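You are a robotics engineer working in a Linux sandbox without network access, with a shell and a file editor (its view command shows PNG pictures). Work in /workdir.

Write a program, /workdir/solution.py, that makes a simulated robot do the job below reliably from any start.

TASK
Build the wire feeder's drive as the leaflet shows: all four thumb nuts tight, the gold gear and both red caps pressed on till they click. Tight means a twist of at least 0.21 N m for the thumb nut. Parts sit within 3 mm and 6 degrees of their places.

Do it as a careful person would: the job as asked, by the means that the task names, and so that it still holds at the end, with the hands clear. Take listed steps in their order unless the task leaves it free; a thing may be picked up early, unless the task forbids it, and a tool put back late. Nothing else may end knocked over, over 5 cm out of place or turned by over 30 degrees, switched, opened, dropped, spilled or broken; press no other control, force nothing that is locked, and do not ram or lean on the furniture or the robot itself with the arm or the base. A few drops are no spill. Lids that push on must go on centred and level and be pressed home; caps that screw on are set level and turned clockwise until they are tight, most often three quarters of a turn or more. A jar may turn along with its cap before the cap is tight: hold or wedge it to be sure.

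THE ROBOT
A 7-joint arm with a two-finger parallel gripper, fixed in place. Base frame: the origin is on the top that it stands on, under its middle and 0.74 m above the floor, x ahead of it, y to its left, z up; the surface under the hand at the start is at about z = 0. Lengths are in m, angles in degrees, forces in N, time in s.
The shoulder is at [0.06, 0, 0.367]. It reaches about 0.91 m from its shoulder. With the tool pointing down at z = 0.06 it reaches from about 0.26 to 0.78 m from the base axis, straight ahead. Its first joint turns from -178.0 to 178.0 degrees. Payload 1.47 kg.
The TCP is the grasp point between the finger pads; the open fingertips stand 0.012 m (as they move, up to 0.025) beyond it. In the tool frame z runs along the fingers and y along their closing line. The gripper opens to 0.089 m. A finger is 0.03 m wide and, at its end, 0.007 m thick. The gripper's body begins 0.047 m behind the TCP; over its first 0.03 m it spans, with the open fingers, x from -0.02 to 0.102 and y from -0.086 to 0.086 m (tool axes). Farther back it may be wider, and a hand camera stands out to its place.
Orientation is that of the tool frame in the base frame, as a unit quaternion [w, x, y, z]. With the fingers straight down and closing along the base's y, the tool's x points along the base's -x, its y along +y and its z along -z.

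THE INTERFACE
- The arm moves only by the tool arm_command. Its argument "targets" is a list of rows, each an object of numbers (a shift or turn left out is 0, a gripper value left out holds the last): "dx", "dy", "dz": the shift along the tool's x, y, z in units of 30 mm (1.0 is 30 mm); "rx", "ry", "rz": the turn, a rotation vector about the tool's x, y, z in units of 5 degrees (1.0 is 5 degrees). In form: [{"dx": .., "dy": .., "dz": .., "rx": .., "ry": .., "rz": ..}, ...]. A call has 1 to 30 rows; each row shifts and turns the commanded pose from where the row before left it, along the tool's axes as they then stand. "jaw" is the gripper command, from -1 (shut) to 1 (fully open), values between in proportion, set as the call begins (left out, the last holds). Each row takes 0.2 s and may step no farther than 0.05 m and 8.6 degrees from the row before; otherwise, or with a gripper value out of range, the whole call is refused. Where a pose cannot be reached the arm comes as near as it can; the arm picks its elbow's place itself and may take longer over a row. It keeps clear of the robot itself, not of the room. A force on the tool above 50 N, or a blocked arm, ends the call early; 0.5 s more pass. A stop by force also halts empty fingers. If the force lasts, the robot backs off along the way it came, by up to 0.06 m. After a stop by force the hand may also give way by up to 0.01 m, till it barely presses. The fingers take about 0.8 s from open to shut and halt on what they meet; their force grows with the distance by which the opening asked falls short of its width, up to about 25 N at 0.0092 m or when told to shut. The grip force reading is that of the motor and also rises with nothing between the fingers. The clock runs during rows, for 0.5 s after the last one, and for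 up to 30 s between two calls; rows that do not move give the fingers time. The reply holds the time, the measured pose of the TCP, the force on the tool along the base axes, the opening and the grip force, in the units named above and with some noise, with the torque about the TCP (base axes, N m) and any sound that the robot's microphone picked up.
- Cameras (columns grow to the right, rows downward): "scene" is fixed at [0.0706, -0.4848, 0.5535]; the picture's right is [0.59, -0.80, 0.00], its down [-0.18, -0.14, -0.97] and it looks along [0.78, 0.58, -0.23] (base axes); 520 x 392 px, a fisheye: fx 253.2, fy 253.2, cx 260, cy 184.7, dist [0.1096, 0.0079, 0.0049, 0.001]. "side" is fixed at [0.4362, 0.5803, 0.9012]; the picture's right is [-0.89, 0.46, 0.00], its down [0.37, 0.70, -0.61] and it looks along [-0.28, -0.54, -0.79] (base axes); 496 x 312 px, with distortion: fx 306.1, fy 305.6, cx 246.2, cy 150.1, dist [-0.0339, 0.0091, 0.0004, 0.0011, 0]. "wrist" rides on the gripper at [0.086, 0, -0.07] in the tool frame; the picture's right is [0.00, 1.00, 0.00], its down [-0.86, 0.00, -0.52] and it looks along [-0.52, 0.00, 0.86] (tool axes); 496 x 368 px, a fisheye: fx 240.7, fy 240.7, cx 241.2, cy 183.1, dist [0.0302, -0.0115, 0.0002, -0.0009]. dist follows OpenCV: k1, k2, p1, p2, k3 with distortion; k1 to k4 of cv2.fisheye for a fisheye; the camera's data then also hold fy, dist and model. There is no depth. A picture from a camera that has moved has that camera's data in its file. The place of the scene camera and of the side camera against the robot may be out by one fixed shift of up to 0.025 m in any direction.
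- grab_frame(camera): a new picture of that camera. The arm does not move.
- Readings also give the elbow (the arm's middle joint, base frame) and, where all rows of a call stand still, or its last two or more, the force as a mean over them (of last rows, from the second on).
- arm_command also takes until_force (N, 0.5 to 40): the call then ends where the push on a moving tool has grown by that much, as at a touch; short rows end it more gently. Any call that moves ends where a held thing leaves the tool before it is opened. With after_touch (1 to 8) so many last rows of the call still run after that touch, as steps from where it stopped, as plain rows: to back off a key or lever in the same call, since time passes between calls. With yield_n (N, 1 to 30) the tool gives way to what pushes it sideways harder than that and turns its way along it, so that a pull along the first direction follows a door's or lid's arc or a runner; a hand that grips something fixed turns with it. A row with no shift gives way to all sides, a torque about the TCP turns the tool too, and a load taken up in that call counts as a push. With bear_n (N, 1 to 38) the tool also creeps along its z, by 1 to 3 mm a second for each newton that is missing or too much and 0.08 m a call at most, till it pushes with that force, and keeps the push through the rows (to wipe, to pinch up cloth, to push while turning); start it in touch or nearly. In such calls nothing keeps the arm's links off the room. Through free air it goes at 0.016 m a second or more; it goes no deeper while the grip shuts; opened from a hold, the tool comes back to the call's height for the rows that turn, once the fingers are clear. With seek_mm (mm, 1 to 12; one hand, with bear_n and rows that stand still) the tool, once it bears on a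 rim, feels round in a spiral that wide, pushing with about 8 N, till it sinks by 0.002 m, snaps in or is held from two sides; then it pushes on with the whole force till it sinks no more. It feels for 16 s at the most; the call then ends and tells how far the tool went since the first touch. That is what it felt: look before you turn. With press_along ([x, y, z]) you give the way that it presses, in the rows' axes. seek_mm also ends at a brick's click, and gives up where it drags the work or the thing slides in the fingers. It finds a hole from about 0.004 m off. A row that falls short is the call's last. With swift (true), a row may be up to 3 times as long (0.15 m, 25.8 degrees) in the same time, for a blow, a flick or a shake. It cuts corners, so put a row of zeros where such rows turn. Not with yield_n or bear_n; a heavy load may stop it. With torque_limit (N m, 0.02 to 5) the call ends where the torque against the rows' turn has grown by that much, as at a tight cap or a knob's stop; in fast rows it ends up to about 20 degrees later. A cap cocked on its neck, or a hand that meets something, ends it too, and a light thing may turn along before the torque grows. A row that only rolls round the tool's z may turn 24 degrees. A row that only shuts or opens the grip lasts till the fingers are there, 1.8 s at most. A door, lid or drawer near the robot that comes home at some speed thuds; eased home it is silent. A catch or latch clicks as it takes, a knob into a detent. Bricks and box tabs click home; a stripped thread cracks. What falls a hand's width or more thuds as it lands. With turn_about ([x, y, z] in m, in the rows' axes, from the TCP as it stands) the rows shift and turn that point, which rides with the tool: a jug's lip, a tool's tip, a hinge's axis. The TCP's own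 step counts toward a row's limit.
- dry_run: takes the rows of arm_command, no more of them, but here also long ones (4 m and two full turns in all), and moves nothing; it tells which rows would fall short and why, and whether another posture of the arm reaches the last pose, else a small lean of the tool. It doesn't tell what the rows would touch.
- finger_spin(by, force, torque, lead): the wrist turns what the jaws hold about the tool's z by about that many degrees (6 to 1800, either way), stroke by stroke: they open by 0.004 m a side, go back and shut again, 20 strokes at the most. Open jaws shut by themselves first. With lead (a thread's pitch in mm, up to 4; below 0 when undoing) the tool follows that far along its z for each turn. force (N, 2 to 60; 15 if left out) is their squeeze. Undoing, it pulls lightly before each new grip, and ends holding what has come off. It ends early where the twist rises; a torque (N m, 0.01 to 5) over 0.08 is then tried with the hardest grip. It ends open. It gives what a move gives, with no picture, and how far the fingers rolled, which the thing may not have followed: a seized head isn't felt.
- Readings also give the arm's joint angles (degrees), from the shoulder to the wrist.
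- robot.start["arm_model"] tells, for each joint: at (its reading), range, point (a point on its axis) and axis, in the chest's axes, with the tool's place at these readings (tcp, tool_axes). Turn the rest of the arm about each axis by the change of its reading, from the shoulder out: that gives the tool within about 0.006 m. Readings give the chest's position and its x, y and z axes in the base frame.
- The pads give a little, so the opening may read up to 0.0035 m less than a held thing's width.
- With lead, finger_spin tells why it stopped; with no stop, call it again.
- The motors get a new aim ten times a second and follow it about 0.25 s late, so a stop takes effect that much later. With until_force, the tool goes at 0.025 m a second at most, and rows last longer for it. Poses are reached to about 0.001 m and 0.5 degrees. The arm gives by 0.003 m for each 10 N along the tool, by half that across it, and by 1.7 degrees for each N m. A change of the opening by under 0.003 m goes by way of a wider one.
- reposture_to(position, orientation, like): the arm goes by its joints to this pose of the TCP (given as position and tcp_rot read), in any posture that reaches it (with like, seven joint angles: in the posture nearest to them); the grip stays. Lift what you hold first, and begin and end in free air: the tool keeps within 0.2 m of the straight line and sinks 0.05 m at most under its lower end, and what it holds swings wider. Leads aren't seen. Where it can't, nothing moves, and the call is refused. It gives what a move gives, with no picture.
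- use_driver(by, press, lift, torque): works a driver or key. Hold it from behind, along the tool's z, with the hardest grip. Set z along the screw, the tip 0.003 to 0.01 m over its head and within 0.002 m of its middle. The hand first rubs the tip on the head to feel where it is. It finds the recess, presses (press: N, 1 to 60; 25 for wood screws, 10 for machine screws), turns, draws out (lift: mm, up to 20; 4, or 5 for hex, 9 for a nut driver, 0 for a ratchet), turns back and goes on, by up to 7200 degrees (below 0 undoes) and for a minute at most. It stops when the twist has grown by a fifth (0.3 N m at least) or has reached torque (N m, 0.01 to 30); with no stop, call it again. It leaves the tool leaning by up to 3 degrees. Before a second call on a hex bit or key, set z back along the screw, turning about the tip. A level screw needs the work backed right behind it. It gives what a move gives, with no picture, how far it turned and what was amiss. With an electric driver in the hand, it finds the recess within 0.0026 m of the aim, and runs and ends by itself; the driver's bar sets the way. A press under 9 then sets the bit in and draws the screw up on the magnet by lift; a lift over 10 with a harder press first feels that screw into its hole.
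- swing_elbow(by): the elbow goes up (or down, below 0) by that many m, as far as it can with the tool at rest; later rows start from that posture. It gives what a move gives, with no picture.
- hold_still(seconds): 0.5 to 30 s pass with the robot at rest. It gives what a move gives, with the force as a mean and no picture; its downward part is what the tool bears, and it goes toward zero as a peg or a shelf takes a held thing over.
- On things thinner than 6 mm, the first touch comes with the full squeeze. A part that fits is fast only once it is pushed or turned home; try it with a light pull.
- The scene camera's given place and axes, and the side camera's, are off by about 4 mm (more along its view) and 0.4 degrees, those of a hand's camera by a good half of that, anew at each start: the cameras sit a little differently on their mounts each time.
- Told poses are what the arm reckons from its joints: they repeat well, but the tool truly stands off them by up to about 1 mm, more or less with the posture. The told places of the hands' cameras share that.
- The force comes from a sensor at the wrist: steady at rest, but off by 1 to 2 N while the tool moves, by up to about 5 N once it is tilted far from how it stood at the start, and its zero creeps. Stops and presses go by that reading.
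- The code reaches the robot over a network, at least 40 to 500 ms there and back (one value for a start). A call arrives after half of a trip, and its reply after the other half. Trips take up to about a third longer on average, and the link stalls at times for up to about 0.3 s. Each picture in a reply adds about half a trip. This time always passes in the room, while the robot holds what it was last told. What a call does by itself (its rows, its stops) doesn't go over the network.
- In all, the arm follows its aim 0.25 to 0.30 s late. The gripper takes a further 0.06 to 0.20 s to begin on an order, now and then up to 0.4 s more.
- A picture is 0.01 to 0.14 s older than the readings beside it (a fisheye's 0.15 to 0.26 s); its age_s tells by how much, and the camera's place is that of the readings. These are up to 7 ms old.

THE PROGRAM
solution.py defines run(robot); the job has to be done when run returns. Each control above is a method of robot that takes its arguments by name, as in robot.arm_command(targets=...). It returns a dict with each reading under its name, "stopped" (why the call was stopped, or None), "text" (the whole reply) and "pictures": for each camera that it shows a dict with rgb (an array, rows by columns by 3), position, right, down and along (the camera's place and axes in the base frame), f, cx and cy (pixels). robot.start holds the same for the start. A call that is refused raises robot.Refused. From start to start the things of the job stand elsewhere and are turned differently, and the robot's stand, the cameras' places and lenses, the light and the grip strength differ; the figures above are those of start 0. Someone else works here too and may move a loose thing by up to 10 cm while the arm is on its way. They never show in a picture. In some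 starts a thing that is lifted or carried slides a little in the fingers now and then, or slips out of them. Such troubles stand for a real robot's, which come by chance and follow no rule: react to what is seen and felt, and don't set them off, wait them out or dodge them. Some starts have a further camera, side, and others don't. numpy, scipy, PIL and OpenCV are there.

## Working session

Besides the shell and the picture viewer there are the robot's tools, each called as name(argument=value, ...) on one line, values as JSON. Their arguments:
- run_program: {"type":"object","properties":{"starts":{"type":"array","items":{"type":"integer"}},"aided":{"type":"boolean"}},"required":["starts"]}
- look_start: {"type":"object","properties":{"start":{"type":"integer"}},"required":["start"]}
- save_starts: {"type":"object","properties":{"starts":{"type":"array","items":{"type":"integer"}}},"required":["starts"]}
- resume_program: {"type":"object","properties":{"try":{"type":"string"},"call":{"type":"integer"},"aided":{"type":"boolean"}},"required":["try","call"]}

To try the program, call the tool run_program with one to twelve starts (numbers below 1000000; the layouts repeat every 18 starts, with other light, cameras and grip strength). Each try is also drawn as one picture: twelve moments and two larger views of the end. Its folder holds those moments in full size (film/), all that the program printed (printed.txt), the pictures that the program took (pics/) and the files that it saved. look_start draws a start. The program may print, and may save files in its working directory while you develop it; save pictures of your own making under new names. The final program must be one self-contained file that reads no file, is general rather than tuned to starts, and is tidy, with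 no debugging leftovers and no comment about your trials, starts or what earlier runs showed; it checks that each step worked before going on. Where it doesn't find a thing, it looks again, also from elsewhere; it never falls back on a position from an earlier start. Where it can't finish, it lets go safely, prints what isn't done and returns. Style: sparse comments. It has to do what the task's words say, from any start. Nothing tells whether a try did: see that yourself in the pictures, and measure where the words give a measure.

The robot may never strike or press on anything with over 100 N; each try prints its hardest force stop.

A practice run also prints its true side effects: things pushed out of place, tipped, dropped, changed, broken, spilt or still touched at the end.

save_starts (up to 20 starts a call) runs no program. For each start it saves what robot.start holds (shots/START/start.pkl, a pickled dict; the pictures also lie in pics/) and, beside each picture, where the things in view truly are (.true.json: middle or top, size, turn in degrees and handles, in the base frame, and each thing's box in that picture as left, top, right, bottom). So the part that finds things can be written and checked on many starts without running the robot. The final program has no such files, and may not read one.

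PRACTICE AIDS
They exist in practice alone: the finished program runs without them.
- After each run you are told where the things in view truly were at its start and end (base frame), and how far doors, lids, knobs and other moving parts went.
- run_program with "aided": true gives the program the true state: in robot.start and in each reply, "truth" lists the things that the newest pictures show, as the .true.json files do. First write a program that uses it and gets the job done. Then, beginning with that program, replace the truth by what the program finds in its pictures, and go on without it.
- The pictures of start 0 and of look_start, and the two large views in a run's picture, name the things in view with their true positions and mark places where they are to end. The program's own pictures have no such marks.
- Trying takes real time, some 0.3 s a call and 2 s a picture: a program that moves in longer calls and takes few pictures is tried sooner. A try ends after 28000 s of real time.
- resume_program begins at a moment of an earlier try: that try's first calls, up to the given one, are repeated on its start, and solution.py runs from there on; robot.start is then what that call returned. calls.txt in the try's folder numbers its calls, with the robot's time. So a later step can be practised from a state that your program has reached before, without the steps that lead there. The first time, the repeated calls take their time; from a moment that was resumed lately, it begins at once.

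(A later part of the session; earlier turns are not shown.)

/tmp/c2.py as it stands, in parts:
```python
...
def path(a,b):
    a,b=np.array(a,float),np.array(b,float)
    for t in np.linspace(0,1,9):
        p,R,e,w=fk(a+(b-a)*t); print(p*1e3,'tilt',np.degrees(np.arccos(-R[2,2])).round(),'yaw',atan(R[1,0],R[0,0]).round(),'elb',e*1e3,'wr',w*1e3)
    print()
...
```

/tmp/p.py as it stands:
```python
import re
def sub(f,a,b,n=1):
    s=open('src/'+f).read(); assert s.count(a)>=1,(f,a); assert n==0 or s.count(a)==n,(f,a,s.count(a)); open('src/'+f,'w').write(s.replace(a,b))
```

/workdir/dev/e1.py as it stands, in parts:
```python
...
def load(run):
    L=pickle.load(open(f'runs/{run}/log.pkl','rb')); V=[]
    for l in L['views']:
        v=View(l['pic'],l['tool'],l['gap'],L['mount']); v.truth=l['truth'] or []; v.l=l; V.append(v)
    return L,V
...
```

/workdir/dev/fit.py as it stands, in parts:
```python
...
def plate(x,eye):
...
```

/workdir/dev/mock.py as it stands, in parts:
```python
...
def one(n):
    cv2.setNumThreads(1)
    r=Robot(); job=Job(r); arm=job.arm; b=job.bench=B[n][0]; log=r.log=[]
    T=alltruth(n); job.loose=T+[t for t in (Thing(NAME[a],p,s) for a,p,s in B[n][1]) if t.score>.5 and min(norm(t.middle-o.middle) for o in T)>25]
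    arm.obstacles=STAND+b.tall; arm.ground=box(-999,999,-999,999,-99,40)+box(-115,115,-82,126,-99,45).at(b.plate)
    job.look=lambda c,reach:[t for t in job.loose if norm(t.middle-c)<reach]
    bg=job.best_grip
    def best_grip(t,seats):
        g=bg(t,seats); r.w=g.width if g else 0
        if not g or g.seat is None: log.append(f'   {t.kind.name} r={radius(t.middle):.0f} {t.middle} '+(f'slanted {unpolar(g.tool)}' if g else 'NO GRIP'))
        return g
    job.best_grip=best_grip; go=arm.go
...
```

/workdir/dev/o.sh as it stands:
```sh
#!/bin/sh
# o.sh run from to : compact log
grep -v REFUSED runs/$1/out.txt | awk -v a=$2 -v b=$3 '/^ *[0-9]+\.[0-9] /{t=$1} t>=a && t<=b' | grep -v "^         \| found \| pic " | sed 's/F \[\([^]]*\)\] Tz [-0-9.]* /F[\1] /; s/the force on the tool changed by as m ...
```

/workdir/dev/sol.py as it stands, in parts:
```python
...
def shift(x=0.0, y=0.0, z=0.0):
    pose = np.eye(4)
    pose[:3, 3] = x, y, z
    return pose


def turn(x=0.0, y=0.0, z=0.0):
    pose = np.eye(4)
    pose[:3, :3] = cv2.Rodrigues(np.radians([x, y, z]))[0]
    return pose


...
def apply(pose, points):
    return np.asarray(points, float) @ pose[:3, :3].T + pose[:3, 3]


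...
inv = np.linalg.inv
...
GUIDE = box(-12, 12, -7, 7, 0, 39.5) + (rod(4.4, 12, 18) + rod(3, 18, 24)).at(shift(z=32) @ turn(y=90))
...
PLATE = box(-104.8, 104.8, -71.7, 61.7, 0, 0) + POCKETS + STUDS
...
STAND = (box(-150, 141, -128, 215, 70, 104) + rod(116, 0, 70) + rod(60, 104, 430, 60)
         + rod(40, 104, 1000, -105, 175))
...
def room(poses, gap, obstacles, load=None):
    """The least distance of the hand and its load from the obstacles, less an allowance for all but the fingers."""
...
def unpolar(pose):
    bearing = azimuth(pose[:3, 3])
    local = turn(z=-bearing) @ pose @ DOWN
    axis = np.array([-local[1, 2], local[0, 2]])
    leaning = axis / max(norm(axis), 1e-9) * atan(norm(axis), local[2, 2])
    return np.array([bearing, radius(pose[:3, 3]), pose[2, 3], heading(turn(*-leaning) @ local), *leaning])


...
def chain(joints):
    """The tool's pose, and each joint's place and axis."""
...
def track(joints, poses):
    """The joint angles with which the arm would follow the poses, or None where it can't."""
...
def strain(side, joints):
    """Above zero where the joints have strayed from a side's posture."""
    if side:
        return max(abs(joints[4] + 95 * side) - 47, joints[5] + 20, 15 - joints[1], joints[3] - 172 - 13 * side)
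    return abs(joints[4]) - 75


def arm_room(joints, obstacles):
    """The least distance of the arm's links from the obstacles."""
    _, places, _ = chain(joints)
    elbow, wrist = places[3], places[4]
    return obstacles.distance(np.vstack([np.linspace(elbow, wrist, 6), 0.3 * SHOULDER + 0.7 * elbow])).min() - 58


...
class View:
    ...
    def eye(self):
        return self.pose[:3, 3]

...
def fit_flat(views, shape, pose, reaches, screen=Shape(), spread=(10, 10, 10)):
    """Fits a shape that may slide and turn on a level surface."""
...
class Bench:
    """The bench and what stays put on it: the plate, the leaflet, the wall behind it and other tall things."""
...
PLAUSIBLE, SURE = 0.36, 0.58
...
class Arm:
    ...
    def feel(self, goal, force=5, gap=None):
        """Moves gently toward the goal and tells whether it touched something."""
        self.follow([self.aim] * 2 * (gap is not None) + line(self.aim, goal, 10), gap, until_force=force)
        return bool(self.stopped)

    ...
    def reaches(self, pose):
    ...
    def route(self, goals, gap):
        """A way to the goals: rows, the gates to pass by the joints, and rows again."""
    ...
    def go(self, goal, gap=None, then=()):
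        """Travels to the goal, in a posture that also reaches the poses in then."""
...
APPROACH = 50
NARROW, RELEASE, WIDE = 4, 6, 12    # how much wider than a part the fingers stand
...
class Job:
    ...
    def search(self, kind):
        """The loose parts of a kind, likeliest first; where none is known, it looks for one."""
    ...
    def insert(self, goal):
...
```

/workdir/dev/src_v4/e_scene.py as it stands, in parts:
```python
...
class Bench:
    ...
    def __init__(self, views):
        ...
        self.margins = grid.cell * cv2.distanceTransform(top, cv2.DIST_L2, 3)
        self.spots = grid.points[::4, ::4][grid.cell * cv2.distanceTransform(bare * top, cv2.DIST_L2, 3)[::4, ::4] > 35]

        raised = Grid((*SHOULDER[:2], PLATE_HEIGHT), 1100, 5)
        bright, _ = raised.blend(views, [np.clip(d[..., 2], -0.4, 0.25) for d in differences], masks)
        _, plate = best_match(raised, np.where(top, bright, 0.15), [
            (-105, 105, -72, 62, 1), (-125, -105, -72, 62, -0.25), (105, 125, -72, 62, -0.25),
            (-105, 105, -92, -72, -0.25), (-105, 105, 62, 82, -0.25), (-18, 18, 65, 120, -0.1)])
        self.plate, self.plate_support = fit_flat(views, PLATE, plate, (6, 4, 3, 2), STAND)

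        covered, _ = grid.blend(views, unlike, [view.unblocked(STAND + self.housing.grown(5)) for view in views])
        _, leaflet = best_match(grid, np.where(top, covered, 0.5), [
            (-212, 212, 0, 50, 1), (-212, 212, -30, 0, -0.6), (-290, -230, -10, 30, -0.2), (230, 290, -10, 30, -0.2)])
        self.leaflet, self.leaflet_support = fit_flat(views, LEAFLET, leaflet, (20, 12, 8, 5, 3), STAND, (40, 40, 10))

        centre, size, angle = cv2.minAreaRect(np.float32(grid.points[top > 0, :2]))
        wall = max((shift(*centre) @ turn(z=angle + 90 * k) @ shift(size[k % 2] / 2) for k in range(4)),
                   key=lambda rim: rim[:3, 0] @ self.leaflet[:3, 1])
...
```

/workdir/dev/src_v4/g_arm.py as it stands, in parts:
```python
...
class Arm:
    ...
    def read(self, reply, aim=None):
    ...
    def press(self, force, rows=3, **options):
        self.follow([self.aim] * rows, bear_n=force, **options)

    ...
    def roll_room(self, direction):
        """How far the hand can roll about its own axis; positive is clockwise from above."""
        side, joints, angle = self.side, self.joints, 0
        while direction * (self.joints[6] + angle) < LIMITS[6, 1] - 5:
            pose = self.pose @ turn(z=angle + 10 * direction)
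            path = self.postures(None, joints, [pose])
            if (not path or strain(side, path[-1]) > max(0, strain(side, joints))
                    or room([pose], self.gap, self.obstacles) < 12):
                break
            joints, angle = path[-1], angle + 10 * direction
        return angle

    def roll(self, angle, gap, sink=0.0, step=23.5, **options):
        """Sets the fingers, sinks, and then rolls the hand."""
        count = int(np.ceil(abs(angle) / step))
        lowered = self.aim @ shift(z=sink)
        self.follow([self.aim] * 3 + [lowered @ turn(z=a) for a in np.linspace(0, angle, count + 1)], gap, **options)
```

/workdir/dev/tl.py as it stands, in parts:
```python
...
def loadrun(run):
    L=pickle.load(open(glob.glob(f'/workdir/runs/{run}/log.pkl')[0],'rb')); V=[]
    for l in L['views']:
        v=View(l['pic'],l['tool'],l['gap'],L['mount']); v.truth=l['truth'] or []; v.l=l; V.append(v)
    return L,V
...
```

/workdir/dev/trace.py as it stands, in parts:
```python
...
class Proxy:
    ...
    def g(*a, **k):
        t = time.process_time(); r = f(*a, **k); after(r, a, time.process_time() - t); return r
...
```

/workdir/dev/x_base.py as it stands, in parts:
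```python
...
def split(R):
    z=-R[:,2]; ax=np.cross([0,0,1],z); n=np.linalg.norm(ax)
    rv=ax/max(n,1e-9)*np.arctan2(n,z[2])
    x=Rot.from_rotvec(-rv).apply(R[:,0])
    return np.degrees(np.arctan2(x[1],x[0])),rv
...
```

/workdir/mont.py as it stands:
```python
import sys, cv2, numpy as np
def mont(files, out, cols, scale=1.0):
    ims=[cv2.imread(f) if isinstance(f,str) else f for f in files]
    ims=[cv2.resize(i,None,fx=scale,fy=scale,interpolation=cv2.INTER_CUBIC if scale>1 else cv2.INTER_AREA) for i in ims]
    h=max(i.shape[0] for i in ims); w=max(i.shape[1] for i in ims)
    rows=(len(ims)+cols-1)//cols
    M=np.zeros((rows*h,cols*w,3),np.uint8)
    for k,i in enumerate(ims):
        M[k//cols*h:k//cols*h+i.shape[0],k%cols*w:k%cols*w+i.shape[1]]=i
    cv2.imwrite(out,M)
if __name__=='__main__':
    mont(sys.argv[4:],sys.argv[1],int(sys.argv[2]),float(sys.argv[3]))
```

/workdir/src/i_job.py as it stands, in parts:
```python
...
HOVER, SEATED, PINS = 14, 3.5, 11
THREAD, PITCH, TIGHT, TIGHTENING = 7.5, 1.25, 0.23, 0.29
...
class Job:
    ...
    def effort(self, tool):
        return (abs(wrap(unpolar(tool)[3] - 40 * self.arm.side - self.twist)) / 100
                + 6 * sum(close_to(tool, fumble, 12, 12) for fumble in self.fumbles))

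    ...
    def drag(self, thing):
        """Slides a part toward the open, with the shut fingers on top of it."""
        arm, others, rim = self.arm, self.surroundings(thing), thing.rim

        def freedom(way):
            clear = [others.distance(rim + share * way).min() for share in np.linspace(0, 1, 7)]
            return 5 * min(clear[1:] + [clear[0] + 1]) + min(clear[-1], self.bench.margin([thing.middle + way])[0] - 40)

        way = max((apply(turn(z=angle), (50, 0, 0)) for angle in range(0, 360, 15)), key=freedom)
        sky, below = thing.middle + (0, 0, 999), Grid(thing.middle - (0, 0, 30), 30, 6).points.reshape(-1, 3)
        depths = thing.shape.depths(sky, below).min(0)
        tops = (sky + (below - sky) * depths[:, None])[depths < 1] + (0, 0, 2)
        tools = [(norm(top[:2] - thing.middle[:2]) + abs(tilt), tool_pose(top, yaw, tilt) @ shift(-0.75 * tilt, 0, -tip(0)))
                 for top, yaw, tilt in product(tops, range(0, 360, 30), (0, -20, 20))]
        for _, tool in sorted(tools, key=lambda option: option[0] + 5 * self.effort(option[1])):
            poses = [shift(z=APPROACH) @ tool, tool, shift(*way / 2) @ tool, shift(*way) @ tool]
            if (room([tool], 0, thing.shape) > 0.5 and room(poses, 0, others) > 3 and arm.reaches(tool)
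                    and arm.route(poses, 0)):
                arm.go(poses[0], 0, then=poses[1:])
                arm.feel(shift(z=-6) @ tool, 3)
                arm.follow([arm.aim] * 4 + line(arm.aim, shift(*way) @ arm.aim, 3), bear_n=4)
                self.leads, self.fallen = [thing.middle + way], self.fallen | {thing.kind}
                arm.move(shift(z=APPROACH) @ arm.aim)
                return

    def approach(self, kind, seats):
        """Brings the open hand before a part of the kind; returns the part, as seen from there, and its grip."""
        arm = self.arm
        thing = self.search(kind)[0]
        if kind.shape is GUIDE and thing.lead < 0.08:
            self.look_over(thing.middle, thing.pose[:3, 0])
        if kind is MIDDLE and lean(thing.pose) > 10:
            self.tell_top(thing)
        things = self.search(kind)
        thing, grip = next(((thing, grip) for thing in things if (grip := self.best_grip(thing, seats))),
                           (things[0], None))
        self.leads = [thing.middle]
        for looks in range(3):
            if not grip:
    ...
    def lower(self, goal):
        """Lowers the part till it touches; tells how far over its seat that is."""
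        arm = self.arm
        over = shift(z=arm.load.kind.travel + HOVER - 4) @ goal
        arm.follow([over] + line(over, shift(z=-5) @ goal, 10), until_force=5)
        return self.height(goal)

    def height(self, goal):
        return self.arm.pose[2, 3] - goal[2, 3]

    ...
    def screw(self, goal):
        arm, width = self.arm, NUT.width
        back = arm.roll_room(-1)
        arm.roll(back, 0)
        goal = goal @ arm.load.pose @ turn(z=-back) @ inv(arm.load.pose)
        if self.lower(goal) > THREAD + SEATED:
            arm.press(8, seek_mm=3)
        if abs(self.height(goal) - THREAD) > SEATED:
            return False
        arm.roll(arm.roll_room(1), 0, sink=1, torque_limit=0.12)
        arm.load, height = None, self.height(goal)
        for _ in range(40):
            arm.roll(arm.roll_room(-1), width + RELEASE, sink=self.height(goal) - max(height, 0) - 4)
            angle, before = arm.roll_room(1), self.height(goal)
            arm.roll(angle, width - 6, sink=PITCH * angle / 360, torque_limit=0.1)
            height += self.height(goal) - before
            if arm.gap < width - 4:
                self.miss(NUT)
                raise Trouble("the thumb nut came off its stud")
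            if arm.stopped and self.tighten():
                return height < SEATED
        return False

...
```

```bash
cd /workdir && dev/o.sh 030_start125 745 765; dev/o.sh 030_start125 905 930; dev/o.sh 030_start111 700 756 | tail -12
```

```text
 745.8 #361 arm 13 rz200 {'torque_limit': 0.1,'jaw': -0.48} [240.2 79.9 109.3] F[8.9,-5.4,-0.4] gap 28.4/16.2 [100,56,-91,167,-99,-56,134] 
 750.2 #362 arm 14 rz-230 {'jaw': -0.21} [235.8 81.3 111.8] F[-0.5,0.4,-0.4] gap 34.8/0.0 [91,13,-77,158,-146,-22,-48] 
 752.2 #363 arm 4 rz0 {'torque_limit': 0.1,'jaw': -0.48} [236.3 80.3 111.7] F[1.1,-2.9,-0.4] gap 28.0/16.5 [92,13,-78,158,-147,-22,-47] 
 754.5 #364 arm 4 rz0 {'jaw': -0.21} [235.7 81. 111.6] F[-0.3,0.4,-0.5] gap 35.6/0.2 [90,13,-77,158,-146,-22,-49] 
 756.3 #365 arm 4 rz0 {'torque_limit': 0.1,'jaw': -0.48} [236.2 80.1 111.8] F[1.2,-2.9,-0.6] gap 28.0/18.6 [90,13,-77,158,-146,-22,-48] 
 758.1 #366 arm 4 rz0 {'jaw': -0.21} [235.5 81.2 111.7] F[-0.1,0.4,-0.4] gap 35.2/0.0 [91,13,-77,158,-146,-22,-48] 
 760.1 #367 arm 4 rz0 {'torque_limit': 0.1,'jaw': -0.48} [236.1 80.1 111.4] F[1.9,-2.6,0.1] gap 28.0/16.1 [92,13,-77,158,-147,-22,-48] 
 762.1 #368 arm 4 rz0 {'jaw': -0.21} [235.3 81.5 111.6] F[-0.4,0.6,0.1] gap 35.2/0.0 [91,13,-77,158,-146,-22,-48] 
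 764.1 #369 arm 4 rz0 {'torque_limit': 0.1,'jaw': -0.48} [236.4 80.1 111.4] F[0.7,-2.3,0.0] gap 28.0/16.4 [90,13,-77,158,-146,-22,-48] 
 906.0 #438 arm 4 rz0 {'jaw': -0.21} [235. 80.8 110.3] F[-0.2,0.4,-0.4] gap 35.2/0.1 [90,13,-76,158,-147,-22,-48] 
 908.0 #439 arm 4 rz0 {'torque_limit': 0.1,'jaw': -0.48} [235.7 80. 110.4] F[1.0,-5.7,1.2] gap 27.6/16.0 [90,13,-76,158,-147,-22,-47] 
 910.2 #440 arm 1 rz0 {'jaw': -0.21} [235.8 79.9 110.3] F[-0.3,0.5,-0.2] gap 35.2/0.1 [90,13,-76,158,-147,-22,-47] 
 911.4 #441 arm 2 rz0 [234.6 81.5 160. ] F[-0.2,0.5,-0.5] gap 35.2/0.0 [126,18,-113,157,-150,-34,-44] 
 911.4 ===== step 12 thumb nut 0.1s [([40.0,309.0,90.0,40.0],-10.0)]
 911.4 grip 0.1s thumb nut [249.2 490.2 8.5] yaw -0 lean 0 sc 0.83+0.07 ([69.0,525.0,28.0,41.0,-0.0,-0.0],-10.0,'')
 916.9 #442 arm 22 rz130 {'jaw': -0.08} [312.5 212.6 255.5] F[-0.1,0.5,0.1] gap 41.2/0.0 [107,56,-100,128,-123,-77,79] 
 918.8 #443 rep 0 rz0 [435.5 304.4 206.3] F[-0.2,0.6,-0.7] gap 41.2/0.0 [82,23,-63,138,-83,-34,38] 
 920.6 #444 rep 0 rz0 [435.9 256.4 205.1] F[-0.4,0.7,0.0] gap 41.2/0.0 [62,0,-33,151,-41,2,-1] 
 922.4 #445 rep 0 rz0 [275.7 180.6 205.2] F[-0.2,0.7,-0.2] gap 41.2/0.1 [40,-26,0,164,0,42,-41] 
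 925.3 #446 arm 10 rz-29 [249. 490.5 78. ] F[-0.6,0.5,-0.1] gap 41.2/0.0 [58,35,11,115,-12,32,-33] 
 926.6 grip 0.0s thumb nut [250.2 489.4 8.5] yaw 0 lean 0 sc 0.83+0.10 ([69.0,525.0,28.0,1.0,-0.0,-0.0],-10.0,'')
 929.6 #449 arm 6 rz40 {'jaw': -0.08} [249.7 489.1 78.4] F[-0.2,0.8,-0.4] gap 41.2/0.0 [67,34,2,115,-2,31,0] 
 731.6 #335 arm 5 rz-20 {'jaw': -0.21} [224.5 29.8 106.2] F[0.3,0.4,0.4] gap 35.2/0.0 [88,33,-98,171,-110,-36,-51] 
 732.9 #336 arm 1 rz0 {'jaw': -1.0} [224.9 30.2 106.3] F[1.2,1.3,1.2] gap 28.4/24.4 [88,33,-98,171,-110,-36,-50] 
 741.2 #337 arm 29 rz100 {'torque_limit': 0.29,'jaw': -1.0} [225.1 30.7 106.5] F[1.6,0.1,0.6] gap 28.4/24.1 [88,50,-94,172,-100,-51,44] 
 743.9 #338 arm 9 rz-100 {'jaw': -0.21} [224.7 30.5 106.8] F[0.0,-0.1,0.8] gap 35.6/0.0 [88,35,-98,171,-109,-37,-50] 
 746.2 #339 arm 14 rz220 {'torque_limit': 0.1,'jaw': -0.48} [225.3 30.1 106.4] F[0.9,0.1,0.6] gap 28.4/12.1 [88,35,-97,171,-109,-37,-48] row 6: the torque grew by the amount asked; the c 
 748.0 #340 arm 4 rz0 {'jaw': -0.21} [225.3 30.1 106.3] F[0.5,0.5,0.4] gap 34.8/0.0 [88,35,-97,171,-109,-37,-49] 
 749.4 #341 arm 1 rz0 {'jaw': -1.0} [225.3 30.1 106.3] F[0.3,0.6,0.8] gap 28.4/24.1 [88,35,-97,171,-109,-37,-48] 
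 752.6 #342 arm 29 rz100 {'torque_limit': 0.29,'jaw': -1.0} [225.1 30.2 106.4] F[0.6,0.1,-0.1] gap 28.0/23.8 [88,39,-96,171,-106,-40,-32] row 10: the torque grew by the amount asked; the 
 754.0 #343 arm 1 rz0 {'jaw': -0.21} [225.1 30.2 106.4] F[0.5,0.0,0.1] gap 34.8/0.1 [88,39,-96,171,-106,-40,-32] 
 755.1 #344 arm 2 rz0 [224.7 30.2 156.2] F[0.3,-0.1,0.1] gap 34.8/0.1 [99,49,-112,168,-120,-53,-22] 
 755.1 ===== step 12 thumb nut 0.1s [([14.0,300.0,90.0,41.0],-10.0)]
 755.1 grip 0.1s thumb nut [545.1 231.2 8.5] yaw -0 lean 0 sc 0.81+0.07 ([25.0,537.0,28.0,45.0,-0.0,-0.0],-9.9,'')
```

```bash
cd /workdir && cat > /tmp/a.py <<'E'
import sys; sys.path.insert(0,'/workdir/dev')
from tl import *
q=np.array([90,13,-77,158,-146,-22,-48.]); P=chain(q)[0]
for a in range(0,50,10):
    q=track(q,[P@turn(z=a)])[-1]; print(q,strain(1,q),room([P@turn(z=a)],35,STAND),arm_room(q,STAND))
for run in ('030_start117','030_start111','030_start116'):
  L,V=loadrun(run); V=V[:9]
  for v in V: v.mount=np.eye(4)
  b=Bench(V)
  print(b.plate_support,[fit_flat(V,PLATE,b.plate@T,(6,4,3,2),STAND)[1] for T in (np.eye(4),shift(0,-10)@turn(z=180))])
E
OPENBLAS_NUM_THREADS=1 python3 /tmp/a.py
```

```text
[  90.   13.  -77.  158. -146.  -22.  -48.] 4.0 10.233225024286256 70.39658897165398
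[  91.91   14.15  -79.85  158.52 -142.88  -22.54  -41.86] 0.8801004270824819 10.29401654666205 68.36415098657643
[  93.52   15.62  -82.36  159.17 -139.48  -23.35  -35.95] -0.6170118644558098 9.566885860609446 65.91380792866018
[  94.98   17.23  -84.73  159.85 -135.96  -24.28  -30.15] -2.227586807076978 17.543777117285302 63.316647739606054
[  96.23   19.07  -86.82  160.59 -132.33  -25.42  -24.39] -4.067602889502325 31.92790883608251 60.554913967012155
0.3434078347237119 [np.float64(0.34333379208946174), np.float64(0.7228724088460871)]
0.72643136237363 [np.float64(0.7267324952316048), np.float64(0.3694918869729196)]
0.540613176810145 [np.float64(0.5415393174365598), np.float64(0.2646827356670887)]
```

```bash
cd /workdir && python3 - <<'E'
exec(open('/tmp/p.py').read())
sub('g_arm.py','''        side, joints, angle = self.side, self.joints, 0
''','''        side, joints, angle = self.side, self.joints, 0
        least = np.clip(room([self.pose], self.gap, self.obstacles) - 3, 3, 12)
''')
sub('g_arm.py','''            if (not path or strain(side, path[-1]) > max(0, strain(side, joints))
                    or room([pose], self.gap, self.obstacles) < 12):''','''            if (not path or strain(side, path[-1]) > max(0, strain(side, self.joints) + 1)
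                    or room([pose], self.gap, self.obstacles) < least):''')
sub('e_scene.py','''        self.plate, self.plate_support = fit_flat(views, PLATE, plate, (6, 4, 3, 2), STAND)
''','''        fits = [fit_flat(views, PLATE, plate @ way, (6, 4, 3, 2), STAND) for way in (np.eye(4), shift(0, -10) @ turn(z=180))]
        self.plate, self.plate_support = max(fits, key=lambda found: found[1])
''')
sub('i_job.py','''        if self.lower(goal) > THREAD + SEATED:
            arm.press(8, seek_mm=3)
        if abs(self.height(goal) - THREAD) > SEATED:
            return False
        arm.roll(arm.roll_room(1), 0, sink=1, torque_limit=0.12)
        arm.load, height = None, self.height(goal)
        for _ in range(40):
            arm.roll(arm.roll_room(-1), width + RELEASE, sink=self.height(goal) - max(height, 0) - 4)
            angle, before = arm.roll_room(1), self.height(goal)
            arm.roll(angle, width - 6, sink=PITCH * angle / 360, torque_limit=0.1)
            height += self.height(goal) - before
''','''        if self.lower(goal) > THREAD + 2:
            arm.press(8, seek_mm=3)
        if abs(self.height(goal) - THREAD) > SEATED:
            return False
        arm.roll(arm.roll_room(1), 0, sink=1, torque_limit=0.12)
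        arm.load, height = None, THREAD
        for _ in range(30):
            arm.roll(arm.roll_room(-1), width + RELEASE, sink=self.height(goal) - max(height, 0) - 3.5)
            angle = arm.roll_room(1)
            arm.roll(angle, width - 6, sink=PITCH * angle / 360, torque_limit=0.1)
            height -= PITCH * angle / 360
''')
E
./build.sh; dev/n.sh 030_start115 "didn't go home" 14 2; echo; dev/n.sh 030_start115 "isn't where" 4 6; echo;  dev/n.sh 030_start123 "isn't where" 4 22
```

```text
 172.0 #100 rep 0 rz0 [312.9 211.9 255.6] F [0.6,-0.3,-0.2] Tz 0.0 gap 14.0/24.9 [106,62,-102,129,-120,-81,71] 
 173.9 #101 6 rz-4 [256.8 193.3 106.8] F [-0.2,-0.3,-0.1] Tz 0.01 gap 14.0/24.5 [109,57,-82,148,-102,-58,57] 
 175.1 load [-1. 0.1]
 175.1 goal [258. 194.5 85.5] plate shift [0.24,0.13,0.12]
 177.2 #104 4 rz-0 {'until_force': 5} [258.3 195.1 89.4] F [-0.6,0.3,1.9] Tz 0.01 gap 14.0/25.2 [106,58,-78,148,-99,-56,55] row 4: touch 
 177.2 touch at 3.9
 186.1 #105 3 rz0 {'bear_n': 10,'seek_mm': 3} [258.7 196.5 89.4] F [-0.8,-0.6,0.8] Tz -0.02 gap 14.0/25.4 [106,57,-77,146,-101,-56,57] row 3: it sank and bears again,or is hel
 187.4 #106 2 rz0 {'until_force': 5} [258.6 196.5 89.4] F [-0.2,-0.4,0.9] Tz -0.01 gap 14.0/25.4 [106,57,-77,146,-101,-56,57] row 2: touch 
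 204.7 #107 3 rz0 {'bear_n': 10,'seek_mm': 2} [258.4 196.1 89.2] F [-0.2,1.2,8.3] Tz 0.01 gap 14.0/24.8 [105,53,-76,147,-103,-52,58] 
 205.9 #108 2 rz0 {'until_force': 5} [257.9 195.9 89.4] F [0.0,0.2,1.2] Tz 0.0 gap 14.0/24.8 [105,53,-76,147,-103,-52,58] row 2: touch 
 213.7 #109 3 rz0 {'bear_n': 10,'seek_mm': 4} [256.8 196.8 89.4] F [0.9,-0.8,1.6] Tz 0.0 gap 14.0/25.1 [107,52,-76,147,-104,-50,60] row 3: it sank and bears again,or is held f
 215.0 #110 2 rz0 {'until_force': 5} [256.8 196.7 89.4] F [0.4,-0.4,1.2] Tz 0.01 gap 14.0/25.2 [107,52,-76,147,-104,-50,60] row 2: touch 
 215.0 seated [-1.2 2.2 3.9]
 216.6 #111 3 rz0 {'until_force': 15} [256.8 197. 111.1] F [0.3,-0.3,-0.4] Tz 0.0 gap 14.0/25.1 [110,51,-81,146,-108,-52,64] 
 216.6 TROUBLE the inlet guide didn't go home
 219.2 #112 9 rz48 [405.8 305.5 73. ] F [-0.1,0.1,0.0] Tz 0.0 gap 14.0/24.7 [83,76,-72,99,-101,-70,126] 
 221.1 #113 4 rz0 {'until_force': 4} [405.3 304.8 51.1] F [0.4,-0.7,1.0] Tz 0.0 gap 14.0/24.5 [82,78,-70,99,-100,-68,126] row 4: touch 

 837.2 #397 2 rz0 [239.2 79.4 156.2] F [0.7,-0.2,0.8] Tz 0.0 gap 35.2/0.1 [110,32,-106,160,-130,-43,-34] 
 837.2 ===== step 12 thumb nut 0.1s [([40.0,310.0,90.0,40.0],-10.0)]
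 837.2 grip 0.0s thumb nut [ 364.7 -198.3 8.5] yaw -0 lean 0 sc 0.80+0.10 ([-33.0,363.0,28.0,43.0,-0.0,-0.0],-10.0,'')
 842.6 #398 23 rz163 {j-0.08} [ 364.9 -198.3 77.4] F [0.3,0.0,0.7] Tz 0.01 gap 41.2/0.0 [20,68,-73,127,-99,-64,69] 
 843.7 TROUBLE the thumb nut isn't where it was
 843.7 ===== step 12 thumb nut 0.1s [([40.0,310.0,90.0,90.0],-10.0)]
 845.9 #401 4 rz-7 {j1.0} [ 373. -203.5 190.7] F [0.7,-0.1,0.8] Tz 0.0 gap 88.8/0.1 [25,62,-88,122,-114,-74,70] 
 847.0 grip 0.0s thumb nut [ 294.1 -179.5 8.5] yaw -0 lean 0 sc 0.76+0.07 ([-37.0,295.0,28.0,87.0,-0.0,-0.0],-10.0,'')
 849.6 #404 6 rz-33 {j-0.08} [ 294.6 -179.8 77.8] F [0.7,-0.1,1.2] Tz 0.01 gap 40.8/0.1 [19,53,-72,144,-101,-51,15] 
 850.7 grip 0.0s thumb nut [ 293.8 -179.8 8.5] yaw 0 lean 0 sc 0.79+0.10 ([-38.0,295.0,28.0,88.0,-0.0,-0.0],-10.0,'')
 852.3 #407 1 rz0 {j-0.08} [ 293.7 -180.1 77.7] F [0.4,0.1,1.2] Tz 0.01 gap 40.8/0.0 [19,54,-72,144,-101,-51,16] 

 296.7 ===== step 6 pressure 0.1s [([50.0,386.0,75.0,-72.0],-8.8),([50.0,386.0,75.0,108.0],-9.4)]
 299.6 #167 10 rz-50 {j1.0} [609.6 203.3 190.9] F [-0.4,0.4,-0.7] Tz -0.02 gap 88.9/0.1 [8,25,12,113,-10,30,-44] 
 300.8 grip 0.0s pressure [600.6 199.8 19. ] yaw -15 lean 0 sc 0.78+0.08 ([22.0,559.0,29.0,143.0,0.0,-0.0],-8.5,'')
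 305.7 #170 14 rz-95 {j-0.28} [579.1 205.4 78.5] F [-0.5,0.3,-0.3] Tz 0.0 gap 32.0/0.1 [-3,43,27,105,-30,39,-124] 
 306.9 TROUBLE the pressure isn't where it was
 306.9 ===== step 6 pressure 0.1s [([50.0,386.0,75.0,-72.0],-9.8),([50.0,386.0,75.0,108.0],-8.4)]
 314.2 #173 27 rz194 {j1.0} [610.5 203.4 190. ] F [-0.4,0.2,-0.3] Tz -0.01 gap 88.9/0.0 [28,24,-8,113,6,30,46] 
 315.4 grip 0.0s pressure [541. 219.4 19. ] yaw -15 lean 0 sc 0.73+0.06 ([26.0,512.0,29.0,-41.0,-0.0,0.0],-8.3,'')
 318.8 #176 6 rz-15 {j-0.38} [520.5 225.7 78.7] F [-0.3,0.9,0.0] Tz -0.01 gap 27.6/0.1 [31,32,-5,118,6,29,37] 
 320.0 grip 0.0s pressure [541.4 219. 19. ] yaw -14 lean 0 sc 0.75+0.10 ([26.0,512.0,29.0,-40.0,-0.0,0.0],-8.6,'')
 321.9 #179 1 rz-1 {j-0.37} [519.6 224.6 78.7] F [-0.3,0.3,-0.3] Tz 0.0 gap 27.6/0.1 [32,32,-5,118,5,30,37] 
 324.6 #180 5 rz0 {'until_force': 5} [520.2 224.2 29.2] F [-0.3,0.0,-0.1] Tz 0.0 gap 27.6/0.1 [31,40,-4,116,6,24,36] 
 326.0 #181 1 rz0 {j-1.0} [520. 224.1 28.8] F [-0.6,0.2,-0.2] Tz -0.01 gap 20.0/20.0 [31,40,-4,116,6,24,36] 
 328.8 #182 10 rz7 [305.2 296.8 119.1] F [-0.5,0.3,-0.5] Tz 0.0 gap 20.0/20.5 [50,9,0,147,1,24,71] 
 329.9 load [-0. 0.4]
 329.9 goal [306. 297.4 75.1] plate shift [-0.02,0.11,-0.1]
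 333.3 #185 6 rz0 {'until_force': 5} [305.7 297.2 74.6] F [-0.3,-0.3,0.1] Tz 0.01 gap 20.0/19.9 [51,18,0,146,0,16,72] row 6: touch 
 333.3 touch at -0.5
 333.3 seated [-0.3 -0.2 -0.5]
 334.4 #186 1 rz0 {j-0.41} [305.7 297.2 74.6] F [-0.3,0.6,0.1] Tz 0.0 gap 25.5/0.1 [51,18,0,146,0,16,72] 
 335.6 #187 2 rz0 [305.6 297.6 124.8] F [-0.6,0.4,-0.6] Tz -0.01 gap 25.5/0.1 [51,8,0,147,0,25,73] 
 335.6 ===== step 7 pressure 0.1s [([36.0,504.0,75.0,166.0],-8.3),([36.0,504.0,75.0,-14.0],-9.9)]
 335.6 grip 0.8s pressure [159.1 220.9 19. ] yaw -60 lean 0 sc 0.41+0.03 ([60.0,227.0,47.0,-84.0,40.0,4.0],13.6,'slanted')
 338.5 #188 6 rz-37 {j-0.57} [201.5 244.1 205.3] F [-0.7,0.3,-0.4] Tz -0.01 gap 18.7/0.0 [58,-26,2,164,2,42,43] 
 340.2 #189 rep 0 rz0 [243.7 424.1 206.5] F [0.0,-0.6,-0.9] Tz 0.0 gap 18.7/0.1 [42,1,30,150,42,1,15] 
 342.0 #190 rep 0 rz0 [284.1 433. 207.2] F [0.5,-0.7,-1.4] Tz 0.07 gap 18.7/0.0 [17,27,67,137,80,-39,-10] 
 343.7 #191 rep 0 rz0 [225.4 286.1 255.6] F [-0.1,0.2,-0.4] Tz -0.01 gap 18.7/0.1 [-6,60,102,129,120,-80,-41] 
```

```bash
cd /workdir && for d in runs/029*; do echo $d; grep DROP $d/printed.txt; done; for d in runs/02[2-8]_* runs/030_*; do grep -B1 "TROUBLE.*slipped" $d/out.txt 2>/dev/null | grep -v "TROUBLE\|--" | sed "s/  */ /g; s/F \[.*//; s/^/${d#runs/} /"; done | head -0; cat > /tmp/a.py <<'E'
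import sys; sys.path.insert(0,'/workdir/dev')
from tl import *
import re
np.set_printoptions(precision=0)
n=0
for d in sorted(glob.glob('runs/0[12][0-9]_*')+glob.glob('runs/030_*')):
    try: T=open(d+'/out.txt').read().split('\n'); P=pickle.load(open(d+'/log.pkl','rb'))['plate']
    except Exception: continue
    n+=len({l.split('step')[1].split()[0] for l in T if '===== step' in l})
    for i,l in enumerate(T):
        if 'TROUBLE' in l and 'slipped' in l:
            m=re.search(r'\[([-0-9. ]+)\] F',T[i-1])
            if m: print(d[5:],l.split('TROUBLE')[1][:18],apply(inv(P),np.array(m.group(1).split(),float)))
print(n/18)
E
OPENBLAS_NUM_THREADS=1 python3 /tmp/a.py
```

```text
runs/029_start1
DROP 16 middle guide [-72.5 -10.3  20. ] 0
DROP 21 inlet guide [ -18.7 -124.8  -39. ] 90
DROP 26 roll gear [-21.6   8.1  14. ] 0
runs/029_start104
runs/029_start11
DROP 74 grooved roll [ 3.5  4.1 16. ] 145
DROP 79 thumb nut [-24.5   3.2  26. ] 26
runs/029_start12
DROP 38 grooved roll [  63.5 -109.9  -40. ] 0
DROP 42 grooved roll [  63.5 -109.9  -40. ] 0
DROP 42 grooved roll [ 33.6 -18.9  29. ] 24
runs/029_start13
DROP 44 thumb nut [-69.5  66.5 -37. ] 180
DROP 48 thumb nut [-69.5  66.5 -37. ] 180
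DROP 52 pressure roll [-15.2 -38.9  41. ] 44
DROP 56 pressure roll [ 77.5 -46.8   6. ] 0
DROP 56 pressure roll [-15.2 -38.9  41. ] 44
runs/029_start2
DROP 23 roll gear [-62.5  34.9  17. ] 130
DROP 27 roll gear [-62.5  34.9  17. ] 130
DROP 27 roll gear [28.7 27.  16. ] 119
DROP 31 pressure arm [40.7  9.3 24. ] 13
DROP 35 pressure arm [40.7  9.3 24. ] 11
DROP 35 pressure arm [ 1.2 64.5 10. ] 90
runs/029_start4
DROP 25 roll gear [18.5 24.1 14. ] 0
DROP 29 roll gear [18.5 24.1 14. ] 0
DROP 33 pressure arm [ 3.5 31.1 25. ] 61
DROP 37 pressure arm [ 3.5 31.1 25. ] 61
runs/029_start6
DROP 31 pressure arm [-52.2  27.8  16. ] 103
DROP 37 grooved roll [ -2.2 -40.9  17. ] 180
013_start6  the thumb nut sli [-35. -26.  95.]
016_start6  the pressure arm  [-431.   40.   54.]
017_start20  the drive gear sl [-241.  -34.   50.]
020_start57  the outlet guide  [276. 220. 113.]
020_start58  the outlet guide  [244. 321. 160.]
020_start62  the outlet guide  [315. -45. 101.]
020_start69  the pressure roll [154.  68.  89.]
020_start69  the pressure roll [183.  72.  73.]
020_start69  the pressure roll [147.  70.  87.]
023_start13  the outlet guide  [419. 299.  32.]
023_start13  the roll gear sli [ -32. -209.   57.]
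023_start13  the drive gear sl [-394. -188.  109.]
023_start6  the middle guide  [-260. -122.   61.]
025_start72  the thumb nut sli [215. 123.   8.]
025_start76  the thumb nut sli [-206.   41.    4.]
025_start77  the grooved roll  [-89. -20.  88.]
025_start77  the pressure roll [-87. -61.  89.]
025_start81  the pressure arm  [139. 113.  93.]
025_start87  the pressure arm  [-129.  -70.  132.]
028_start105  the pressure arm  [-171.   89.   43.]
028_start105  the red cap slipp [-34.  21.  81.]
028_start94  the thumb nut sli [ 41. 169.  80.]
028_start98  the pressure arm  [-109.   36.   91.]
028_start99  the middle guide  [ 0.  1. 61.]
029_start1  the drive gear sl [-173.   -7.   53.]
029_start104  the outlet guide  [161.  95. 178.]
029_start104  the outlet guide  [149.  58. 159.]
029_start11  the grooved roll  [-339. -120.   40.]
029_start12  the pressure arm  [-76. 111.  93.]
029_start13  the grooved roll  [54. -2. 89.]
029_start4  the drive gear sl [-110.   16.  150.]
029_start6  the pressure arm  [ 88.  69. 209.]
030_start112  the roll gear sli [-53.  37. 105.]
030_start116  the pressure roll [-179.  -11.   69.]
030_start122  the outlet guide  [196. 117.  59.]
37.5
```

```bash
cd /workdir && grep -n "def reclaim\|height -= PITCH\|least = np.clip\|fits = " src/*.py | cut -c1-120; for r in 013_start6 025_start77 028_start105 028_start98 029_start13 029_start4 029_start6 030_start112; do echo "== $r"; cut -c1-70 runs/$r/printed.txt | uniq -c | head -8; done
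```

```text
src/e_scene.py:66:        fits = [fit_flat(views, PLATE, plate @ way, (6, 4, 3, 2), STAND) for way in (np.eye(4), shift(
src/g_arm.py:209:        least = np.clip(room([self.pose], self.gap, self.obstacles) - 3, 3, 12)
src/i_job.py:254:    def reclaim(self, kind, seat):
src/i_job.py:365:            height -= PITCH * angle / 360
== 013_start6
      1 Trying again: the inlet guide didn't go home.
      1 Trying again: the fingers didn't get the drive gear.
      1 Trying again: the thumb nut missed its stud.
      2 Setting it down failed: the arm fell short of its aim.
      1 Setting it down failed: the thumb nut slipped out of the fingers.
      7 Trying again: the thumb nut missed its stud.
      1 Not fitted: thumb nut, thumb nut, thumb nut, thumb nut, pressure roll,
      1 sim 545 s, real 466 s, 293 calls
== 025_start77
      1 Trying again: the grooved roll slipped out of the fingers.
      1 Trying again: the pressure roll slipped out of the fingers.
      1 The drive is built.
      1 OFF thumb nut [-0.4 68.   0.5] 0 0
      1 OFF thumb nut [-9.4 24.  -5.5] 0 0
      1 OFF pressure roll [-0.4 -0.   0. ] 0 180
      1 max err 68.0
      1 sim 955 s, real 1017 s, 440 calls
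== 028_start105
      1 Trying again: the pressure arm slipped out of the fingers.
      1 Trying again: the red cap slipped out of the fingers.
      1 Trying again: the fingers didn't get the red cap.
      1 The drive is built.
      1 max err 1.9
      1 sim 1142 s, real 1146 s, 488 calls
== 028_start98
      1 Trying again: the drive gear slid in the fingers.
      1 Trying again: the pressure arm slipped out of the fingers.
      1 Not home: thumb nut.
      1 OFF thumb nut [-0.5  1.4  7.5] 0 0
      1 max err 7.6
      1 sim 962 s, real 1056 s, 475 calls
== 029_start13
      1 Trying again: the fingers didn't get the pressure arm.
      1 Trying again: the grooved roll slipped out of the fingers.
      1 DROP 44 thumb nut [-69.5  66.5 -37. ] 180
      1 DROP 48 thumb nut [-69.5  66.5 -37. ] 180
      1 DROP 52 pressure roll [-15.2 -38.9  41. ] 44
      1 DROP 56 pressure roll [ 77.5 -46.8   6. ] 0
      1 DROP 56 pressure roll [-15.2 -38.9  41. ] 44
      1 sim 814 s, real 778 s, 421 calls
== 029_start4
      1 Trying again: the drive gear slipped out of the fingers.
      1 DROP 25 roll gear [18.5 24.1 14. ] 0
      1 DROP 29 roll gear [18.5 24.1 14. ] 0
      1 DROP 33 pressure arm [ 3.5 31.1 25. ] 61
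      1 DROP 37 pressure arm [ 3.5 31.1 25. ] 61
      1 sim 402 s, real 369 s, 247 calls
== 029_start6
      1 pressure arm Trouble('the pressure arm slipped out of the fingers')
      1 DROP 31 pressure arm [-52.2  27.8  16. ] 103
      1 grooved roll Trouble("the fingers didn't get the grooved roll")
      1 DROP 37 grooved roll [ -2.2 -40.9  17. ] 180
      1 sim 379 s, real 362 s, 226 calls
== 030_start112
      1 Trying again: the roll gear slipped out of the fingers.
      1 The drive is built.
      1 max err 1.3
      1 sim 1073 s, real 1272 s, 480 calls
```

```bash
cd /workdir && ls runs/030_start108 && du -sh runs | tail -1 && df -h /workdir | tail -1 && python3 - <<'E'
exec(open('/tmp/p.py').read())
sub('i_job.py','''        if kind.shape is GUIDE and thing.lead < 0.08:
''','''        if thing.score < SURE or kind.shape is GUIDE and thing.lead < 0.08:
''')
E
./build.sh; grep -h " grip [0-9.]*s " runs/030*/out.txt | sed 's/.*s \([a-z]* [a-z]*\) \[.*sc \(0\.[0-9]\).*/\1 \2/' | sort | uniq -c | awk '$4<0.6'; OPENBLAS_NUM_THREADS=1 timeout 550 python3 dev/mock.py | cut -c1-150
```

```text
calls.txt
film
film.png
log.pkl
out.txt
pics
printed.txt
solution.py
3.9G	runs
/dev/vda        252G  5.4G   76G   7% /
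      1 drive gear 0.4
      3 drive gear 0.5
      2 middle guide 0.5
      1 outlet guide 0.4
      1 pressure arm 0.4
      1 pressure roll 0.5
      1 roll gear 0.4
      5 roll gear 0.5
layout 0 sim 524 cpu 9 repostures 51 strokes [220, 190, 330, 330]
   pressure arm r=215 [173. 183.  19.] slanted [ 56. 238.  30. -18.  13.  38.]
layout 1 sim 519 cpu 6 repostures 55 strokes [330, 330, 340, 340]
layout 2 sim 419 cpu 181 repostures 40 strokes [330, 330, 330, 320]
   grooved roll r=705 [670. 354.   6.] slanted [ 30. 707.  29. -37.  -9. -12.]
   grooved roll r=705 [670. 354.   6.] slanted [ 30. 708.  29.  -1.  -0. -15.]
   pressure roll r=243 [ -44. -220.    6.] NO GRIP
>40: raise Exception("cpu")
                                  ^^^^^^^^^^^^^^^^^^^^^^
Exception: cpu

layout 3 sim 448 cpu 7 repostures 37 strokes [330, 220, 330, 230]
   middle guide r=343 [394.  78.  20.] NO GRIP
   pressure arm r=213 [  -5. -203.   19.] slanted [-110.  226.   26.  -36.   -0.    0.]
layout 4 sim 576 cpu 7 repostures 71 strokes [250, 330, 290, 330]
layout 5 sim 429 cpu 15 repostures 25 strokes [330, 340, 340, 330]
   pressure arm r=757 [403. 675.  19.] slanted [ 64. 742.  32. -64. -10. -14.]
   thumb nut r=798 [315. 756.   8.] slanted [ 71. 791.  30.  -3.  -2. -30.]
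   pressure roll r=754 [201. 741.   6.] slanted [ 79. 754.  30. -32. -16. -25.]
layout 6 sim 581 cpu 16 repostures 51 strokes [340, 330, 340, 330]
   middle guide r=699 [695. 291.  20.] slanted [ 25. 697.  35. -65. -14.  -6.]
   middle guide r=699 [695. 291.  20.] slanted [ 24. 695.  35.  26.   6. -14.]
   drive gear r=733 [575. 521.  12.] slanted [ 45. 735.  28.  -8.  -2. -15.]
   pressure arm r=165 [208. -74.  19.] slanted [-23. 178.  26.  39.  -0.  -0.]
   pressure arm r=790 [732. 415.  19.] slanted [ 33. 771.  33. 125. -29. -28.]
   grooved roll r=695 [661. 349.   6.] slanted [ 30. 687.  25.   5.  -0.  -0.]
layout 7 sim 583 cpu 8 repostures 71 strokes [310, 230, 330]
   pressure arm r=361 [397. 130.  19.] slanted [ 26. 363.  43.  36.  -0.  -0.]
   (none known) thumb nut
layout 8 sim 443 cpu 6 repostures 38 strokes [310, 280, 240, 260]
   pressure arm r=200 [ 160. -173.   19.] slanted [-59. 228.  43.  98.   0.  -0.]
layout 9 sim 380 cpu 5 repostures 26 strokes [270, 240, 330, 320]
layout 10 sim 499 cpu 8 repostures 46 strokes [330, 320, 320, 330]
   pressure arm r=167 [ 128. -152.   19.] slanted [-75. 186.  43.  -6.  -0.   0.]
   pressure roll r=146 [173.  93.   6.] slanted [ 40. 145.  29. -41.  10.  11.]
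```

```bash
cd /workdir && pkill -f mock.py; sed -i 's/^    cv2.setNumThreads(1)$/    cv2.setNumThreads(1); import faulthandler; faulthandler.dump_traceback_later(100)/' dev/mock.py; OPENBLAS_NUM_THREADS=1 timeout 130 python3 dev/mock.py 11 2 2>&1 | grep -v "multiprocessing\|^$" | cut -c1-150 | head -40; pkill -f mock.py
```

```text
Timeout (0:01:40)!
Thread 0x00007f782fcc9780 (most recent call first):
  File "/workdir/dev/sol.py", line 16 in shift
  File "/workdir/dev/sol.py", line 387 in chain
  File "/workdir/dev/sol.py", line 407 in track
  File "/workdir/dev/sol.py", line 1019 in postures
  File "/workdir/dev/sol.py", line 1048 in leg
  File "/workdir/dev/sol.py", line 1078 in route
  File "/workdir/dev/sol.py", line 1395 in drag
  File "/workdir/dev/sol.py", line 1417 in approach
  File "/workdir/dev/sol.py", line 1452 in fetch
  File "/workdir/dev/sol.py", line 1594 in install
  File "/workdir/dev/mock.py", line 61 in <lambda>
  File "/workdir/dev/sol.py", line 1629 in persist
  File "/workdir/dev/mock.py", line 61 in one
  File "__init__", line ??? in __init__
  <invalid frame>
Timeout (0:01:40)!
Thread 0x00007f782fcc9780 (most recent call first):
  File "/workdir/dev/sol.py", line 23 in turn
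  File "/workdir/dev/sol.py", line 358 in polar
  File "/workdir/dev/sol.py", line 1048 in leg
  File "/workdir/dev/sol.py", line 1078 in route
  File "/workdir/dev/sol.py", line 1395 in drag
  File "/workdir/dev/sol.py", line 1417 in approach
  File "/workdir/dev/sol.py", line 1452 in fetch
  File "/workdir/dev/sol.py", line 1594 in install
  File "/workdir/dev/mock.py", line 61 in <lambda>
  File "/workdir/dev/sol.py", line 1629 in persist
  File "/workdir/dev/mock.py", line 61 in one
  File "/workdir/dev/mock.py", line 64 in <module>
```

```bash
cd /workdir && python3 - <<'E'
exec(open('/tmp/p.py').read())
sub('i_job.py','''        for _, tool in sorted(tools, key=lambda option: option[0] + 5 * self.effort(option[1])):
            poses = [shift(z=APPROACH) @ tool, tool, shift(*way / 2) @ tool, shift(*way) @ tool]
            if (room([tool], 0, thing.shape) > 0.5 and room(poses, 0, others) > 3 and arm.reaches(tool)
                    and arm.route(poses, 0)):
                arm.go(poses[0], 0, then=poses[1:])
                arm.feel(shift(z=-6) @ tool, 3)
''','''        strokes = ([shift(z=APPROACH) @ tool, tool, shift(*way / 2) @ tool, shift(*way) @ tool]
                   for _, tool in sorted(tools, key=lambda option: option[0] + 5 * self.effort(option[1]))
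                   if room([tool], 0, thing.shape) > 0.5)
        for poses in islice((poses for poses in strokes if room(poses, 0, others) > 3 and arm.reaches(poses[1])), 12):
            if arm.route(poses, 0):
                arm.go(poses[0], 0, then=poses[1:])
                arm.feel(shift(z=-6) @ poses[1], 3)
''')
s=open('dev/mock.py').read()
s=s.replace("        g=bg(t,seats); r.w=g.width if g else 0\n","        g=bg(t,seats); r.w=g.width if g else 0\n        if not g: pickle.dump((arm.aim,arm.joints,t.kind.name,t.pose),open(f'/tmp/ng{n}.pkl','wb')); log.append(f'     at {unpolar(arm.aim)} {arm.joints}')\n")
open('dev/mock.py','w').write(s)
E
./build.sh; OPENBLAS_NUM_THREADS=1 timeout 200 python3 dev/mock.py 11 2 2>&1 | grep -v "multiprocessing\|^$" | cut -c1-150 | head -30; pkill -f mock.py
```

```text
layout 11 sim 401 cpu 58 repostures 32 strokes [340, 330, 330, 320]
   grooved roll r=177 [ 195. -115.    6.] slanted [-41. 175.  29.  12.  -3.  15.]
     at [ 48. 336. 138. -48.   0.   0.] [-14.  85.  91. 135.  95. -87. -59.]
   pressure roll r=621 [481. 456.   6.] NO GRIP
   Trying again: the pressure roll can't be gripped where it lies.
   FAILED pressure roll
>40: raise Exception("cpu")
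                                  ^^^^^^^^^^^^^^^^^^^^^^
Exception: cpu
layout 2 sim 419 cpu 63 repostures 40 strokes [330, 330, 330, 320]
   grooved roll r=705 [670. 354.   6.] slanted [ 30. 707.  29. -37.  -9. -12.]
   grooved roll r=705 [670. 354.   6.] slanted [ 30. 708.  29.  -1.  -0. -15.]
     at [  2. 355. 138. -47.   0.  -0.] [-57.  85.  91. 130.  95. -87. -63.]
   pressure roll r=243 [ -44. -220.    6.] NO GRIP
   Trying again: the pressure roll can't be gripped where it lies.
>40: raise Exception("cpu")
                                  ^^^^^^^^^^^^^^^^^^^^^^
Exception: cpu
```

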